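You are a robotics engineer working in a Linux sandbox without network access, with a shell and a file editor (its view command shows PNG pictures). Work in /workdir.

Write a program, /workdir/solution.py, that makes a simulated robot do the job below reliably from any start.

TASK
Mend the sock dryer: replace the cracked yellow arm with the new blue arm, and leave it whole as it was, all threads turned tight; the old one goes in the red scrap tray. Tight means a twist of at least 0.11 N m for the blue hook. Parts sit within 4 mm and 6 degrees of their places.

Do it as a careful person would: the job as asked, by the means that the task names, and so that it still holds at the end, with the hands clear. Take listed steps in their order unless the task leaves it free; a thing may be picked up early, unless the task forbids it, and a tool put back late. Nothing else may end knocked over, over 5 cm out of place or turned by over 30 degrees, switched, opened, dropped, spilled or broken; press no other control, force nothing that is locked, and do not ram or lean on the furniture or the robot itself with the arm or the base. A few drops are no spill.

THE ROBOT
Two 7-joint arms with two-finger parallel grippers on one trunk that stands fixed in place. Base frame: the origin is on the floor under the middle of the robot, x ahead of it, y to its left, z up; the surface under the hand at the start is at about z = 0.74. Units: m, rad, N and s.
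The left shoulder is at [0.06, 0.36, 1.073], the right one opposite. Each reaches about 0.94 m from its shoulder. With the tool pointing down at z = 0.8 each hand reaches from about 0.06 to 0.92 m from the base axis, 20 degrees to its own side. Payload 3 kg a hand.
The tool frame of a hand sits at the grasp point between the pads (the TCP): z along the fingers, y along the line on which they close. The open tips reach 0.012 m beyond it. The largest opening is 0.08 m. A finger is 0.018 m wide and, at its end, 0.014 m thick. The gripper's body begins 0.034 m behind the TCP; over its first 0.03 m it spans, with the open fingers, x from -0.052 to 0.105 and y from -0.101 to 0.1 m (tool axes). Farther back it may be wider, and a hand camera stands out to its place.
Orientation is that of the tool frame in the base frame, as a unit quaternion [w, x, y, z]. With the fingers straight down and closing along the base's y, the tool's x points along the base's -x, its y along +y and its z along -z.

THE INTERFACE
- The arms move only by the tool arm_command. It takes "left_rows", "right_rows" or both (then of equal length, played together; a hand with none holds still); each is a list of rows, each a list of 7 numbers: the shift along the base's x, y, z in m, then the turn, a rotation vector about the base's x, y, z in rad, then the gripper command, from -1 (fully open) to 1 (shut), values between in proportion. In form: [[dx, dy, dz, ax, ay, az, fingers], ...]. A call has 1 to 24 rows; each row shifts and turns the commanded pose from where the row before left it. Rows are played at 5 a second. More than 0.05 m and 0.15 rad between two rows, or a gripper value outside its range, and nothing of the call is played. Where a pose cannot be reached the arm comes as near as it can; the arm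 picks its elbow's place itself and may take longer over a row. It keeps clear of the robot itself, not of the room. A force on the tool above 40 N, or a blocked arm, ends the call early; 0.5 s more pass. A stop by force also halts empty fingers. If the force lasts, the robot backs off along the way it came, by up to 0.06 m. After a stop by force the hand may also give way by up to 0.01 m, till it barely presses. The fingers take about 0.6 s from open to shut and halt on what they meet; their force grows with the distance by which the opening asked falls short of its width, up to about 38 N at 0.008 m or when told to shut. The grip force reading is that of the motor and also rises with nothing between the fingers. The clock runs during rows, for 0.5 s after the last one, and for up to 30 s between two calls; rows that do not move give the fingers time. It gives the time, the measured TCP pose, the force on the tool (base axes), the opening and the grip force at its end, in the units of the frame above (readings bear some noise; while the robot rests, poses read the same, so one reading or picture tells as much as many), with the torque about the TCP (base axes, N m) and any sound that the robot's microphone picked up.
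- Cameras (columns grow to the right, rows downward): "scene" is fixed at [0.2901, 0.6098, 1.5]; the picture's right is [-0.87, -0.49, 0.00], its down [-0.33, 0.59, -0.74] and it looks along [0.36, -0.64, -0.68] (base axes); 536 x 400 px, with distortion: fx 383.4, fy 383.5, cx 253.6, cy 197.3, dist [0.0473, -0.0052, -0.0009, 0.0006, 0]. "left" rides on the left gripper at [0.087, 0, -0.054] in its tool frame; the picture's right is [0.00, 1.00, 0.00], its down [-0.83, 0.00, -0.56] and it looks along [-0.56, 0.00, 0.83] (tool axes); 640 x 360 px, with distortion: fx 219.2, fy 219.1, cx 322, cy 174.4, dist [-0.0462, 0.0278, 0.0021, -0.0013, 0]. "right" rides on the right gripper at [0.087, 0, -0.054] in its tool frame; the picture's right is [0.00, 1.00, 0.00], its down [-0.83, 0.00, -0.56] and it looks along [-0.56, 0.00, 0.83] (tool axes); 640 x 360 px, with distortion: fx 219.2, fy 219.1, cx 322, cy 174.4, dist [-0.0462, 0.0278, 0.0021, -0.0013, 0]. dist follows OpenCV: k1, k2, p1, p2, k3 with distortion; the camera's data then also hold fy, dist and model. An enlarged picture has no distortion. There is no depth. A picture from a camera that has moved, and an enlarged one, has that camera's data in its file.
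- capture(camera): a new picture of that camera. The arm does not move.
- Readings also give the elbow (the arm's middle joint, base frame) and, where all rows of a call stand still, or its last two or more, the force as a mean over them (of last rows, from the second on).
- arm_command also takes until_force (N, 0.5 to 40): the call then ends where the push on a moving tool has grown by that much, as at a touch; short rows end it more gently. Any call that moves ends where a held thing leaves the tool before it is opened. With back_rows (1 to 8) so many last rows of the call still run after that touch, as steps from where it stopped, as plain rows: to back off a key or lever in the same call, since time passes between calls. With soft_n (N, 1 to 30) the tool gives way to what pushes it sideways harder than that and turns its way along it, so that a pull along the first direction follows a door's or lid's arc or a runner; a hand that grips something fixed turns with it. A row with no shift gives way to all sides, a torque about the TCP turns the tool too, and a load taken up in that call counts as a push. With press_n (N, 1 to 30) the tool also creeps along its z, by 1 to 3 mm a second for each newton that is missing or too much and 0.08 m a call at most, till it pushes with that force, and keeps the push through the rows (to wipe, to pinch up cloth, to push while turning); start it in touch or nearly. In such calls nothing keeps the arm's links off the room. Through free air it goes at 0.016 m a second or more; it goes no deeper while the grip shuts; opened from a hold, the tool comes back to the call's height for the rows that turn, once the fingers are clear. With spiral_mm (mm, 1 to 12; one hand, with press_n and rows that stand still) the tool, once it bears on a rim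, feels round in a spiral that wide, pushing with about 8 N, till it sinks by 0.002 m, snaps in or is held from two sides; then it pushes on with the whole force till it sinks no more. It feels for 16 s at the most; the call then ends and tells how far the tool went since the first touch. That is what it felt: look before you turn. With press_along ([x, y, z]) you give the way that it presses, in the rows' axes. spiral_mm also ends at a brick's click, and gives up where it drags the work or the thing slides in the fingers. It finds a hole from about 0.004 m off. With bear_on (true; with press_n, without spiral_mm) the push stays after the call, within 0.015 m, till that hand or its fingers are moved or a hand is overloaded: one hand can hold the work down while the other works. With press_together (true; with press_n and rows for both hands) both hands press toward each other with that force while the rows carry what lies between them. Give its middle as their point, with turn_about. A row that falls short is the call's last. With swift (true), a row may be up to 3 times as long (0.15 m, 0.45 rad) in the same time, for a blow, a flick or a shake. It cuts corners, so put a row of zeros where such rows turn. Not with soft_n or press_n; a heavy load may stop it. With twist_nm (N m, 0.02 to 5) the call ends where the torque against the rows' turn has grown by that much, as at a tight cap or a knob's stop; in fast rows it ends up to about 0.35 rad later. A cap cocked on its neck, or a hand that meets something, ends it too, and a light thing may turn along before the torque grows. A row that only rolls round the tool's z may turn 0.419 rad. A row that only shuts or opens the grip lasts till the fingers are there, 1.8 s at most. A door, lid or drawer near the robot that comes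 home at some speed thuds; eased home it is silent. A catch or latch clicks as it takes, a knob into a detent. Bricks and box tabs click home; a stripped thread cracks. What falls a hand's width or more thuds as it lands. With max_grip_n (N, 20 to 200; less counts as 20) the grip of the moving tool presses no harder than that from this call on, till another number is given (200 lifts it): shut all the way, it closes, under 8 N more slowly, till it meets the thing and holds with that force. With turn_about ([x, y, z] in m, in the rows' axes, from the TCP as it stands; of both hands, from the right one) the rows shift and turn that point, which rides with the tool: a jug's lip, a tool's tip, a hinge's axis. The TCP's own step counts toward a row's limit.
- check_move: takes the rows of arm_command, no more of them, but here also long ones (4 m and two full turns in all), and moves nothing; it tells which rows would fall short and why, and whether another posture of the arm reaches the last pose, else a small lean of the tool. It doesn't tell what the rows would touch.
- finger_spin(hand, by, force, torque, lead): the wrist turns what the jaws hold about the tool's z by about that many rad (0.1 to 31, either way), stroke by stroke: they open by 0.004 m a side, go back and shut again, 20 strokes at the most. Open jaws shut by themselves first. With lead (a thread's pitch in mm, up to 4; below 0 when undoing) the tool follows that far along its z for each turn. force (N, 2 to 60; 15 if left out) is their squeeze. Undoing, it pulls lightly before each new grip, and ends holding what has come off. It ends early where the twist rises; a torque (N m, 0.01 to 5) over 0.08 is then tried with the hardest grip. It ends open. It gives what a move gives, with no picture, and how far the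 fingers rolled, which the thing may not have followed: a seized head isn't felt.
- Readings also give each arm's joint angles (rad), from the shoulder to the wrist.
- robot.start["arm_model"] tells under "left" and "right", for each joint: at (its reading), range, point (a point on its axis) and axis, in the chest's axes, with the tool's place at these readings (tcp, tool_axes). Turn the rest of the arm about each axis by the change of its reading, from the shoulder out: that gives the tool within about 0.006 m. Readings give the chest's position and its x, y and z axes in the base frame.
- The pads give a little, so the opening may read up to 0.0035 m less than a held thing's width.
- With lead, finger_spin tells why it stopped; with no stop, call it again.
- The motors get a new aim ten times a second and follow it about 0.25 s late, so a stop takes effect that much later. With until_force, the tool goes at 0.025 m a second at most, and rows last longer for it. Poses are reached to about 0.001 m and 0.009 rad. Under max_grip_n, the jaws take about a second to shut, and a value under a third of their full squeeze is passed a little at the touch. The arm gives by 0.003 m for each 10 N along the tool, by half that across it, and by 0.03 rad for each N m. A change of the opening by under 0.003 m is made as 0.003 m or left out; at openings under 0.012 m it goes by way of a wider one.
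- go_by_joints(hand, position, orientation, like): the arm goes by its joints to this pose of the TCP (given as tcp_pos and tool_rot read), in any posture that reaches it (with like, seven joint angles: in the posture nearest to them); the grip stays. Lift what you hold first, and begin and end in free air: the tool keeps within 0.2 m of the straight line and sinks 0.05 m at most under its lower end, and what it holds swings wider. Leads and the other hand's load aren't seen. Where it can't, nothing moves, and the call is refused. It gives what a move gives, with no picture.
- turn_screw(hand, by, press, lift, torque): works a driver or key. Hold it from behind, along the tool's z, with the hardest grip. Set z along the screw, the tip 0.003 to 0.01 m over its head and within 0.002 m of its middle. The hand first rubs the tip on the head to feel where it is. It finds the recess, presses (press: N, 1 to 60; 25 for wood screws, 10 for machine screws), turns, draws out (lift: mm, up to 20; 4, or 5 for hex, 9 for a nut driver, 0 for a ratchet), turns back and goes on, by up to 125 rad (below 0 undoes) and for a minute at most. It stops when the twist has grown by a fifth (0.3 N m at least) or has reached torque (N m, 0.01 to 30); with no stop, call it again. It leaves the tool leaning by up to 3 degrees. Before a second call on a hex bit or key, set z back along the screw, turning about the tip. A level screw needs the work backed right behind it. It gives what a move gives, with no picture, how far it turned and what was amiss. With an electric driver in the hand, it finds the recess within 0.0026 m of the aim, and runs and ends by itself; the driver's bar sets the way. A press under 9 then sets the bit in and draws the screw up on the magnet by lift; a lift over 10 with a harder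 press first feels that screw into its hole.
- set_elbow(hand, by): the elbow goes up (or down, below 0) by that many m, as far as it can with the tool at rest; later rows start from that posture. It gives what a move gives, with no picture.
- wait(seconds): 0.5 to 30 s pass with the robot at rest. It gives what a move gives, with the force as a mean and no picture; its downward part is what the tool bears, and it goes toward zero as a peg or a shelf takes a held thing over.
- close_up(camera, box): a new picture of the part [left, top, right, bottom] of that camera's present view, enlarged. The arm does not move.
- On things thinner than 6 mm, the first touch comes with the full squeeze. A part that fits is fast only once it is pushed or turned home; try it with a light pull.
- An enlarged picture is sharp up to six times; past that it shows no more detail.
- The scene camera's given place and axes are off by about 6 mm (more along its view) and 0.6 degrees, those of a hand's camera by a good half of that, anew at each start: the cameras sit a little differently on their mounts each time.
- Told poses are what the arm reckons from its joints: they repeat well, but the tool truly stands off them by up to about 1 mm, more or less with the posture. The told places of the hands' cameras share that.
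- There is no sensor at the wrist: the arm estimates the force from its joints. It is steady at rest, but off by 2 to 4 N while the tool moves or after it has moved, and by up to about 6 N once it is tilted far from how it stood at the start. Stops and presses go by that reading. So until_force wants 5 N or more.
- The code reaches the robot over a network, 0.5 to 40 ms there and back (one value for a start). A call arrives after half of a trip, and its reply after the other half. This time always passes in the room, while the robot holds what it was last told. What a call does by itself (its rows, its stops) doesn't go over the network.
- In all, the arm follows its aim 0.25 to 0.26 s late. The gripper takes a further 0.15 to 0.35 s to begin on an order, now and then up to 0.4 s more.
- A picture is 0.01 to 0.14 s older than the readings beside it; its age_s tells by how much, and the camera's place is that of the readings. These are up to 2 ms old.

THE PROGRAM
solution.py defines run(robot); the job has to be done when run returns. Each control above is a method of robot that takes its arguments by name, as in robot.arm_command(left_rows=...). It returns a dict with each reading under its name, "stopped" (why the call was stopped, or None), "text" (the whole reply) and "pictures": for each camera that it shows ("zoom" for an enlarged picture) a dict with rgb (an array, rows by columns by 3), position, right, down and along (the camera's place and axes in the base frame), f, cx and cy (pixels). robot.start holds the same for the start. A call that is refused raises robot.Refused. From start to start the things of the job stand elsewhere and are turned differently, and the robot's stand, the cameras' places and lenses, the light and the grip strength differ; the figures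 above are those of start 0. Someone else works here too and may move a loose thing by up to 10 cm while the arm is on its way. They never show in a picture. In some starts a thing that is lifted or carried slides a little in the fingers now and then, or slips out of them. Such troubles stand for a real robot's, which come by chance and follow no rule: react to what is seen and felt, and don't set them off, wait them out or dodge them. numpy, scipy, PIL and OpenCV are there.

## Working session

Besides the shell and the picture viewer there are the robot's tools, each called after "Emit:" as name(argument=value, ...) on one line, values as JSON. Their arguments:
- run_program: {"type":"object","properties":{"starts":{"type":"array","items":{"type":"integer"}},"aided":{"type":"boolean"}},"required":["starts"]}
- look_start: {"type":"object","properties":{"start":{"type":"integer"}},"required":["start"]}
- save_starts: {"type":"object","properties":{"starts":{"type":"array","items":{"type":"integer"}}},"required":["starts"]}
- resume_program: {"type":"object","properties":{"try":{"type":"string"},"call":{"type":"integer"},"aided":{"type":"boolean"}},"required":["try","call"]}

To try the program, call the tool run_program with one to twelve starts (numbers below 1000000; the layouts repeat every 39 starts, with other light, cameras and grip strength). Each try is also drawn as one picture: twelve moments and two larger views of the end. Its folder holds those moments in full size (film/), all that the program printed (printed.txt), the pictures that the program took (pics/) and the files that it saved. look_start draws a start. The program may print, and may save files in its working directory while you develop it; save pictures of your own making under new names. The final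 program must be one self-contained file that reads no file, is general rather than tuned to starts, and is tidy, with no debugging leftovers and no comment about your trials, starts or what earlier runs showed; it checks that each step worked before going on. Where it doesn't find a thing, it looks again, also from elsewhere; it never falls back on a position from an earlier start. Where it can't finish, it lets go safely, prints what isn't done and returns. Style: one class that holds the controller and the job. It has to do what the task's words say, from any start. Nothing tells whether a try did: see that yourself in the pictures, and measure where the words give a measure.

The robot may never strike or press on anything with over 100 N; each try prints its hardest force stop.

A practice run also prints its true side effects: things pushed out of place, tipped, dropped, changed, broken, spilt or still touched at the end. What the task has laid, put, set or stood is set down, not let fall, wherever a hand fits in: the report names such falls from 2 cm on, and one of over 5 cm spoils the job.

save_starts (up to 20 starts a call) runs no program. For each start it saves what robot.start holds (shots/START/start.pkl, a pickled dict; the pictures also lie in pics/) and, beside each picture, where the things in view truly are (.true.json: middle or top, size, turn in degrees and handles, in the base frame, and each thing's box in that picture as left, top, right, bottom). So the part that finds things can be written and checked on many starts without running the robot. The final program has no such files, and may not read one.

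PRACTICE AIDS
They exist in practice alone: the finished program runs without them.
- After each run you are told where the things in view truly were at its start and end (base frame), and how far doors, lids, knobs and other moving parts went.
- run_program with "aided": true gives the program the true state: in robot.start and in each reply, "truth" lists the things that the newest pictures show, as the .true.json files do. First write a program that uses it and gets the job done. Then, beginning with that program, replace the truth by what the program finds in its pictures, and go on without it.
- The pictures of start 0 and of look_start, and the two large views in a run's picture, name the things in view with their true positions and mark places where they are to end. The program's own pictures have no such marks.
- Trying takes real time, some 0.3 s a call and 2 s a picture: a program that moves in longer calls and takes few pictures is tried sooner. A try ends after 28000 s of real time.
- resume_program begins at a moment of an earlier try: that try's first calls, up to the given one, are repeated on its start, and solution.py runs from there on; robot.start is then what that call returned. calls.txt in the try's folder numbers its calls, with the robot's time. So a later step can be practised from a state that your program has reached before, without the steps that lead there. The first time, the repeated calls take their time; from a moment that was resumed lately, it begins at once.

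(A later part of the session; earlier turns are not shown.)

Emit:
run_program(starts=[116,117,118,119,120,121,122,123,124,125,126,127])

```text
start 116: the program ran to its end; ended at 589 s after 357 calls; force stops 1, the hardest at 40 N; side effects: none; picture: runs/056_start116/film.png
truly, at the start (base frame, m): blue arm middle [0.68, -0.245, 0.785], turned -90.0 degrees; blue arm middle [0.762, -0.197, 0.785], turned -30.0 degrees; blue arm middle [0.762, -0.103, 0.785], turned 30.0 degrees; blue arm middle [0.68, -0.055, 0.785], turned 90.0 degrees; blue arm middle [0.673, -0.48, 0.797], turned 0.0 degrees; blue arm middle [0.598, -0.197, 0.785], turned -150.0 degrees; hub lid middle [0.68, -0.15, 0.83], turned -90.0 degrees; blue hook middle [0.68, -0.15, 0.882], turned -90.0 degrees; cracked yellow arm middle [0.598, -0.103, 0.785], turned 150.0 degrees; scrap tray top [0.68, 0.19, 0.744], turned -90.0 degrees; red scrap tray middle [0.68, 0.19, 0.755], turned -90.0 degrees
truly, at the end (base frame, m): blue arm middle [0.68, -0.245, 0.785], turned -90.0 degrees; blue arm middle [0.762, -0.197, 0.785], turned -30.0 degrees; blue arm middle [0.762, -0.103, 0.785], turned 30.0 degrees; blue arm middle [0.68, -0.055, 0.785], turned 90.0 degrees; blue arm middle [0.598, -0.102, 0.785], turned 150.0 degrees; blue arm middle [0.598, -0.197, 0.785], turned -150.0 degrees; hub lid middle [0.681, -0.15, 0.83], turned -89.0 degrees; blue hook middle [0.68, -0.15, 0.882], turned -95.0 degrees; cracked yellow arm middle [0.676, 0.154, 0.749], turned 178.0 degrees; scrap tray top [0.68, 0.19, 0.744], turned -90.0 degrees
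The hook bore a twist of 0.52 N m.
The dryer is mended and the old arm is in the tray.

start 117: the program ran to its end; ended at 583 s after 375 calls; force stops 0; side effects: none; picture: runs/056_start117/film.png
truly, at the start (base frame, m): blue arm middle [0.68, -0.145, 0.785], turned -90.0 degrees; blue arm middle [0.762, -0.097, 0.785], turned -30.0 degrees; blue arm middle [0.762, -0.003, 0.785], turned 30.0 degrees; blue arm middle [0.68, 0.044, 0.785], turned 90.0 degrees; blue arm middle [0.673, -0.38, 0.797], turned 0.0 degrees; blue arm middle [0.598, -0.097, 0.785], turned -150.0 degrees; hub lid middle [0.68, -0.05, 0.83], turned -90.0 degrees; blue hook middle [0.68, -0.05, 0.882], turned -90.0 degrees; cracked yellow arm middle [0.598, -0.003, 0.785], turned 150.0 degrees; scrap tray top [0.68, 0.29, 0.744], turned -90.0 degrees; red scrap tray middle [0.68, 0.29, 0.755], turned -90.0 degrees
truly, at the end (base frame, m): blue arm middle [0.68, -0.145, 0.785], turned -90.0 degrees; blue arm middle [0.762, -0.097, 0.785], turned -30.0 degrees; blue arm middle [0.762, -0.003, 0.785], turned 30.0 degrees; blue arm middle [0.68, 0.044, 0.785], turned 90.0 degrees; blue arm middle [0.598, -0.002, 0.785], turned 150.0 degrees; blue arm middle [0.598, -0.097, 0.785], turned -150.0 degrees; hub lid middle [0.68, -0.051, 0.83], turned -91.0 degrees; blue hook middle [0.68, -0.05, 0.882], turned -93.0 degrees; cracked yellow arm middle [0.674, 0.257, 0.749], turned -180.0 degrees; scrap tray top [0.68, 0.29, 0.744], turned -90.0 degrees
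The hook bore a twist of 0.46 N m.
The dryer is mended and the old arm is in the tray.

start 118: the program ran to its end; ended at 619 s after 377 calls; force stops 1, the hardest at 40 N; side effects: none; picture: runs/056_start118/film.png
truly, at the start (base frame, m): blue arm middle [0.68, -0.145, 0.785], turned -90.0 degrees; blue arm middle [0.762, -0.097, 0.785], turned -30.0 degrees; blue arm middle [0.762, -0.003, 0.785], turned 30.0 degrees; blue arm middle [0.68, 0.044, 0.785], turned 90.0 degrees; blue arm middle [0.673, -0.38, 0.797], turned 0.0 degrees; blue arm middle [0.598, -0.097, 0.785], turned -150.0 degrees; hub lid middle [0.68, -0.05, 0.83], turned -90.0 degrees; blue hook middle [0.68, -0.05, 0.882], turned -90.0 degrees; cracked yellow arm middle [0.598, -0.003, 0.785], turned 150.0 degrees; scrap tray top [0.68, 0.29, 0.744], turned -90.0 degrees; red scrap tray middle [0.68, 0.29, 0.755], turned -90.0 degrees
truly, at the end (base frame, m): blue arm middle [0.68, -0.145, 0.785], turned -90.0 degrees; blue arm middle [0.762, -0.098, 0.785], turned -30.0 degrees; blue arm middle [0.762, -0.003, 0.785], turned 30.0 degrees; blue arm middle [0.68, 0.044, 0.785], turned 90.0 degrees; blue arm middle [0.598, -0.003, 0.785], turned 150.0 degrees; blue arm middle [0.598, -0.098, 0.785], turned -150.0 degrees; hub lid middle [0.681, -0.051, 0.83], turned -89.0 degrees; blue hook middle [0.68, -0.05, 0.882], turned -89.0 degrees; cracked yellow arm middle [0.674, 0.254, 0.749], turned 176.0 degrees; scrap tray top [0.68, 0.29, 0.744], turned -90.0 degrees
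Trouble: the lid did not go into its seat.
The hook bore a twist of 0.42 N m.
The dryer is mended and the old arm is in the tray.

start 119: the program ran to its end; ended at 573 s after 359 calls; force stops 0; side effects: none; picture: runs/056_start119/film.png
truly, at the start (base frame, m): blue arm middle [0.73, -0.195, 0.785], turned -90.0 degrees; blue arm middle [0.812, -0.147, 0.785], turned -30.0 degrees; blue arm middle [0.812, -0.053, 0.785], turned 30.0 degrees; blue arm middle [0.73, -0.005, 0.785], turned 90.0 degrees; blue arm middle [0.723, -0.43, 0.797], turned 0.0 degrees; blue arm middle [0.648, -0.147, 0.785], turned -150.0 degrees; hub lid middle [0.73, -0.1, 0.83], turned -90.0 degrees; blue hook middle [0.73, -0.1, 0.882], turned -90.0 degrees; cracked yellow arm middle [0.648, -0.053, 0.785], turned 150.0 degrees; scrap tray top [0.73, 0.24, 0.744], turned -90.0 degrees; red scrap tray middle [0.73, 0.24, 0.755], turned -90.0 degrees
truly, at the end (base frame, m): blue arm middle [0.73, -0.195, 0.785], turned -90.0 degrees; blue arm middle [0.812, -0.147, 0.785], turned -30.0 degrees; blue arm middle [0.812, -0.053, 0.785], turned 30.0 degrees; blue arm middle [0.73, -0.005, 0.785], turned 90.0 degrees; blue arm middle [0.648, -0.052, 0.785], turned 150.0 degrees; blue arm middle [0.648, -0.147, 0.785], turned -150.0 degrees; hub lid middle [0.729, -0.1, 0.83], turned -88.0 degrees; blue hook middle [0.73, -0.1, 0.882], turned -90.0 degrees; cracked yellow arm middle [0.723, 0.206, 0.749], turned 177.0 degrees; scrap tray top [0.73, 0.24, 0.744], turned -90.0 degrees
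The hook bore a twist of 0.31 N m.
The dryer is mended and the old arm is in the tray.

start 120: the program ran to its end; ended at 589 s after 372 calls; force stops 0; side effects: none; picture: runs/056_start120/film.png
truly, at the start (base frame, m): blue arm middle [0.68, -0.145, 0.785], turned -90.0 degrees; blue arm middle [0.762, -0.097, 0.785], turned -30.0 degrees; blue arm middle [0.762, -0.003, 0.785], turned 30.0 degrees; blue arm middle [0.68, 0.044, 0.785], turned 90.0 degrees; blue arm middle [0.673, -0.38, 0.797], turned 0.0 degrees; blue arm middle [0.598, -0.097, 0.785], turned -150.0 degrees; hub lid middle [0.68, -0.05, 0.83], turned -90.0 degrees; blue hook middle [0.68, -0.05, 0.882], turned -90.0 degrees; cracked yellow arm middle [0.598, -0.003, 0.785], turned 150.0 degrees; scrap tray top [0.68, 0.29, 0.744], turned -90.0 degrees
truly, at the end (base frame, m): blue arm middle [0.68, -0.145, 0.785], turned -90.0 degrees; blue arm middle [0.762, -0.097, 0.785], turned -30.0 degrees; blue arm middle [0.762, -0.003, 0.785], turned 30.0 degrees; blue arm middle [0.68, 0.044, 0.785], turned 90.0 degrees; blue arm middle [0.598, -0.002, 0.785], turned 150.0 degrees; blue arm middle [0.598, -0.098, 0.785], turned -150.0 degrees; hub lid middle [0.679, -0.05, 0.83], turned -92.0 degrees; blue hook middle [0.68, -0.05, 0.882], turned -94.0 degrees; cracked yellow arm middle [0.671, 0.254, 0.749], turned 177.0 degrees; scrap tray top [0.68, 0.29, 0.744], turned -90.0 degrees
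The hook bore a twist of 0.64 N m.
The dryer is mended and the old arm is in the tray.

start 121: the program ran to its end; ended at 574 s after 368 calls; force stops 0; side effects: none; picture: runs/056_start121/film.png
truly, at the start (base frame, m): blue arm middle [0.68, -0.145, 0.785], turned -90.0 degrees; blue arm middle [0.762, -0.097, 0.785], turned -30.0 degrees; blue arm middle [0.762, -0.003, 0.785], turned 30.0 degrees; blue arm middle [0.68, 0.044, 0.785], turned 90.0 degrees; blue arm middle [0.673, -0.38, 0.797], turned 0.0 degrees; blue arm middle [0.598, -0.097, 0.785], turned -150.0 degrees; hub lid middle [0.68, -0.05, 0.83], turned -90.0 degrees; blue hook middle [0.68, -0.05, 0.882], turned -90.0 degrees; cracked yellow arm middle [0.598, -0.003, 0.785], turned 150.0 degrees; scrap tray top [0.68, 0.29, 0.744], turned -90.0 degrees
truly, at the end (base frame, m): blue arm middle [0.68, -0.145, 0.785], turned -90.0 degrees; blue arm middle [0.762, -0.097, 0.785], turned -30.0 degrees; blue arm middle [0.762, -0.003, 0.785], turned 30.0 degrees; blue arm middle [0.68, 0.044, 0.785], turned 90.0 degrees; blue arm middle [0.598, -0.002, 0.785], turned 150.0 degrees; blue arm middle [0.598, -0.097, 0.785], turned -150.0 degrees; hub lid middle [0.68, -0.051, 0.83], turned -91.0 degrees; blue hook middle [0.68, -0.05, 0.882], turned -87.0 degrees; cracked yellow arm middle [0.671, 0.261, 0.749], turned 179.0 degrees; scrap tray top [0.68, 0.29, 0.744], turned -90.0 degrees
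The hook bore a twist of 0.37 N m.
The dryer is mended and the old arm is in the tray.

start 122: the program ran to its end; ended at 576 s after 358 calls; force stops 0; side effects: none; picture: runs/056_start122/film.png
truly, at the start (base frame, m): blue arm middle [0.73, -0.095, 0.785], turned -90.0 degrees; blue arm middle [0.812, -0.047, 0.785], turned -30.0 degrees; blue arm middle [0.812, 0.047, 0.785], turned 30.0 degrees; blue arm middle [0.73, 0.094, 0.785], turned 90.0 degrees; blue arm middle [0.723, -0.33, 0.797], turned 0.0 degrees; blue arm middle [0.648, -0.047, 0.785], turned -150.0 degrees; hub lid middle [0.73, 0.0, 0.83], turned -90.0 degrees; blue hook middle [0.73, 0.0, 0.882], turned -90.0 degrees; cracked yellow arm middle [0.648, 0.047, 0.785], turned 150.0 degrees; scrap tray top [0.73, 0.34, 0.744], turned -90.0 degrees
truly, at the end (base frame, m): blue arm middle [0.73, -0.095, 0.785], turned -90.0 degrees; blue arm middle [0.812, -0.047, 0.785], turned -30.0 degrees; blue arm middle [0.812, 0.047, 0.785], turned 30.0 degrees; blue arm middle [0.73, 0.094, 0.785], turned 90.0 degrees; blue arm middle [0.648, 0.047, 0.785], turned 150.0 degrees; blue arm middle [0.648, -0.047, 0.785], turned -150.0 degrees; hub lid middle [0.73, -0.001, 0.83], turned -90.0 degrees; blue hook middle [0.73, 0.0, 0.882], turned -95.0 degrees; cracked yellow arm middle [0.723, 0.311, 0.749], turned 179.0 degrees; scrap tray top [0.73, 0.34, 0.744], turned -90.0 degrees
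The hook bore a twist of 0.54 N m.
The dryer is mended and the old arm is in the tray.

start 123: the program ran to its end; ended at 587 s after 371 calls; force stops 0; side effects: none; picture: runs/056_start123/film.png
truly, at the start (base frame, m): blue arm middle [0.78, -0.195, 0.785], turned -90.0 degrees; blue arm middle [0.862, -0.147, 0.785], turned -30.0 degrees; blue arm middle [0.862, -0.053, 0.785], turned 30.0 degrees; blue arm middle [0.78, -0.006, 0.785], turned 90.0 degrees; blue arm middle [0.773, -0.43, 0.797], turned 0.0 degrees; blue arm middle [0.698, -0.147, 0.785], turned -150.0 degrees; hub lid middle [0.78, -0.1, 0.83], turned -90.0 degrees; blue hook middle [0.78, -0.1, 0.882], turned -90.0 degrees; cracked yellow arm middle [0.698, -0.053, 0.785], turned 150.0 degrees; scrap tray top [0.78, 0.24, 0.744], turned -90.0 degrees
truly, at the end (base frame, m): blue arm middle [0.78, -0.195, 0.785], turned -90.0 degrees; blue arm middle [0.862, -0.147, 0.785], turned -30.0 degrees; blue arm middle [0.862, -0.053, 0.785], turned 30.0 degrees; blue arm middle [0.78, -0.006, 0.785], turned 90.0 degrees; blue arm middle [0.698, -0.053, 0.785], turned 150.0 degrees; blue arm middle [0.698, -0.147, 0.785], turned -150.0 degrees; hub lid middle [0.781, -0.1, 0.83], turned -87.0 degrees; blue hook middle [0.78, -0.1, 0.882], turned -94.0 degrees; cracked yellow arm middle [0.774, 0.211, 0.749], turned 177.0 degrees; scrap tray top [0.78, 0.24, 0.744], turned -90.0 degrees
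The hook bore a twist of 0.49 N m.
The dryer is mended and the old arm is in the tray.

start 124: the program ran to its end; ended at 581 s after 366 calls; force stops 0; side effects: none; picture: runs/056_start124/film.png
truly, at the start (base frame, m): blue arm middle [0.68, -0.045, 0.785], turned -90.0 degrees; blue arm middle [0.762, 0.003, 0.785], turned -30.0 degrees; blue arm middle [0.762, 0.097, 0.785], turned 30.0 degrees; blue arm middle [0.68, 0.144, 0.785], turned 90.0 degrees; blue arm middle [0.673, -0.28, 0.797], turned 0.0 degrees; blue arm middle [0.598, 0.003, 0.785], turned -150.0 degrees; hub lid middle [0.68, 0.05, 0.83], turned -90.0 degrees; blue hook middle [0.68, 0.05, 0.882], turned -90.0 degrees; cracked yellow arm middle [0.598, 0.097, 0.785], turned 150.0 degrees; scrap tray top [0.68, 0.39, 0.744], turned -90.0 degrees
truly, at the end (base frame, m): blue arm middle [0.68, -0.045, 0.785], turned -90.0 degrees; blue arm middle [0.762, 0.003, 0.785], turned -30.0 degrees; blue arm middle [0.762, 0.097, 0.785], turned 30.0 degrees; blue arm middle [0.68, 0.144, 0.785], turned 90.0 degrees; blue arm middle [0.598, 0.098, 0.785], turned 150.0 degrees; blue arm middle [0.598, 0.002, 0.785], turned -150.0 degrees; hub lid middle [0.68, 0.05, 0.83], turned -89.0 degrees; blue hook middle [0.68, 0.05, 0.882], turned -94.0 degrees; cracked yellow arm middle [0.671, 0.361, 0.749], turned 176.0 degrees; scrap tray top [0.68, 0.389, 0.744], turned -90.0 degrees
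The hook bore a twist of 0.64 N m.
The dryer is mended and the old arm is in the tray.

start 125: the program ran to its end; ended at 582 s after 361 calls; force stops 1, the hardest at 40 N; side effects: none; picture: runs/056_start125/film.png
truly, at the start (base frame, m): blue arm middle [0.68, -0.145, 0.785], turned -90.0 degrees; blue arm middle [0.762, -0.097, 0.785], turned -30.0 degrees; blue arm middle [0.762, -0.003, 0.785], turned 30.0 degrees; blue arm middle [0.68, 0.044, 0.785], turned 90.0 degrees; blue arm middle [0.673, -0.38, 0.797], turned 0.0 degrees; blue arm middle [0.598, -0.097, 0.785], turned -150.0 degrees; hub lid middle [0.68, -0.05, 0.83], turned -90.0 degrees; blue hook middle [0.68, -0.05, 0.882], turned -90.0 degrees; cracked yellow arm middle [0.598, -0.003, 0.785], turned 150.0 degrees; scrap tray top [0.68, 0.29, 0.744], turned -90.0 degrees; red scrap tray middle [0.68, 0.29, 0.755], turned -90.0 degrees
truly, at the end (base frame, m): blue arm middle [0.68, -0.145, 0.785], turned -90.0 degrees; blue arm middle [0.762, -0.097, 0.785], turned -30.0 degrees; blue arm middle [0.762, -0.003, 0.785], turned 30.0 degrees; blue arm middle [0.68, 0.044, 0.785], turned 90.0 degrees; blue arm middle [0.598, -0.003, 0.785], turned 150.0 degrees; blue arm middle [0.598, -0.097, 0.785], turned -150.0 degrees; hub lid middle [0.681, -0.05, 0.83], turned -98.0 degrees; blue hook middle [0.68, -0.05, 0.882], turned -92.0 degrees; cracked yellow arm middle [0.674, 0.262, 0.749], turned -179.0 degrees; scrap tray top [0.68, 0.289, 0.744], turned -90.0 degrees
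Trouble: the lid slipped out of the right hand.
The hook bore a twist of 0.55 N m.
The dryer is mended and the old arm is in the tray.

start 126: the program ran to its end; ended at 646 s after 405 calls; force stops 1, the hardest at 40 N; side effects: none; picture: runs/056_start126/film.png
truly, at the start (base frame, m): blue arm middle [0.68, -0.145, 0.785], turned -90.0 degrees; blue arm middle [0.762, -0.097, 0.785], turned -30.0 degrees; blue arm middle [0.762, -0.003, 0.785], turned 30.0 degrees; blue arm middle [0.68, 0.044, 0.785], turned 90.0 degrees; blue arm middle [0.673, -0.38, 0.797], turned 0.0 degrees; blue arm middle [0.598, -0.097, 0.785], turned -150.0 degrees; hub lid middle [0.68, -0.05, 0.83], turned -90.0 degrees; blue hook middle [0.68, -0.05, 0.882], turned -90.0 degrees; cracked yellow arm middle [0.598, -0.003, 0.785], turned 150.0 degrees; scrap tray top [0.68, 0.29, 0.744], turned -90.0 degrees
truly, at the end (base frame, m): blue arm middle [0.68, -0.145, 0.785], turned -90.0 degrees; blue arm middle [0.762, -0.097, 0.785], turned -30.0 degrees; blue arm middle [0.762, -0.003, 0.785], turned 30.0 degrees; blue arm middle [0.68, 0.044, 0.785], turned 90.0 degrees; blue arm middle [0.598, -0.003, 0.785], turned 150.0 degrees; blue arm middle [0.598, -0.098, 0.785], turned -150.0 degrees; hub lid middle [0.68, -0.051, 0.83], turned -89.0 degrees; blue hook middle [0.68, -0.05, 0.882], turned -90.0 degrees; cracked yellow arm middle [0.673, 0.26, 0.749], turned 177.0 degrees; scrap tray top [0.68, 0.29, 0.744], turned -90.0 degrees
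Trouble: the hook slipped out of the right hand.
The hook bore a twist of 0.33 N m.
The dryer is mended and the old arm is in the tray.

start 127: the program ran to its end; ended at 594 s after 375 calls; force stops 0; side effects: none; picture: runs/056_start127/film.png
truly, at the start (base frame, m): blue arm middle [0.68, -0.145, 0.785], turned -90.0 degrees; blue arm middle [0.762, -0.097, 0.785], turned -30.0 degrees; blue arm middle [0.762, -0.003, 0.785], turned 30.0 degrees; blue arm middle [0.68, 0.045, 0.785], turned 90.0 degrees; blue arm middle [0.673, -0.38, 0.797], turned 0.0 degrees; blue arm middle [0.598, -0.097, 0.785], turned -150.0 degrees; hub lid middle [0.68, -0.05, 0.83], turned -90.0 degrees; blue hook middle [0.68, -0.05, 0.882], turned -90.0 degrees; cracked yellow arm middle [0.598, -0.003, 0.785], turned 150.0 degrees; scrap tray top [0.68, 0.29, 0.744], turned -90.0 degrees; red scrap tray middle [0.68, 0.29, 0.755], turned -90.0 degrees
truly, at the end (base frame, m): blue arm middle [0.68, -0.145, 0.785], turned -90.0 degrees; blue arm middle [0.762, -0.097, 0.785], turned -30.0 degrees; blue arm middle [0.762, -0.003, 0.785], turned 30.0 degrees; blue arm middle [0.68, 0.045, 0.785], turned 90.0 degrees; blue arm middle [0.598, -0.003, 0.785], turned 150.0 degrees; blue arm middle [0.598, -0.097, 0.785], turned -150.0 degrees; hub lid middle [0.68, -0.05, 0.83], turned -89.0 degrees; blue hook middle [0.68, -0.05, 0.882], turned -94.0 degrees; cracked yellow arm middle [0.675, 0.258, 0.749], turned 177.0 degrees; scrap tray top [0.68, 0.29, 0.744], turned -90.0 degrees
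The hook bore a twist of 0.70 N m.
The dryer is mended and the old arm is in the tray.
```

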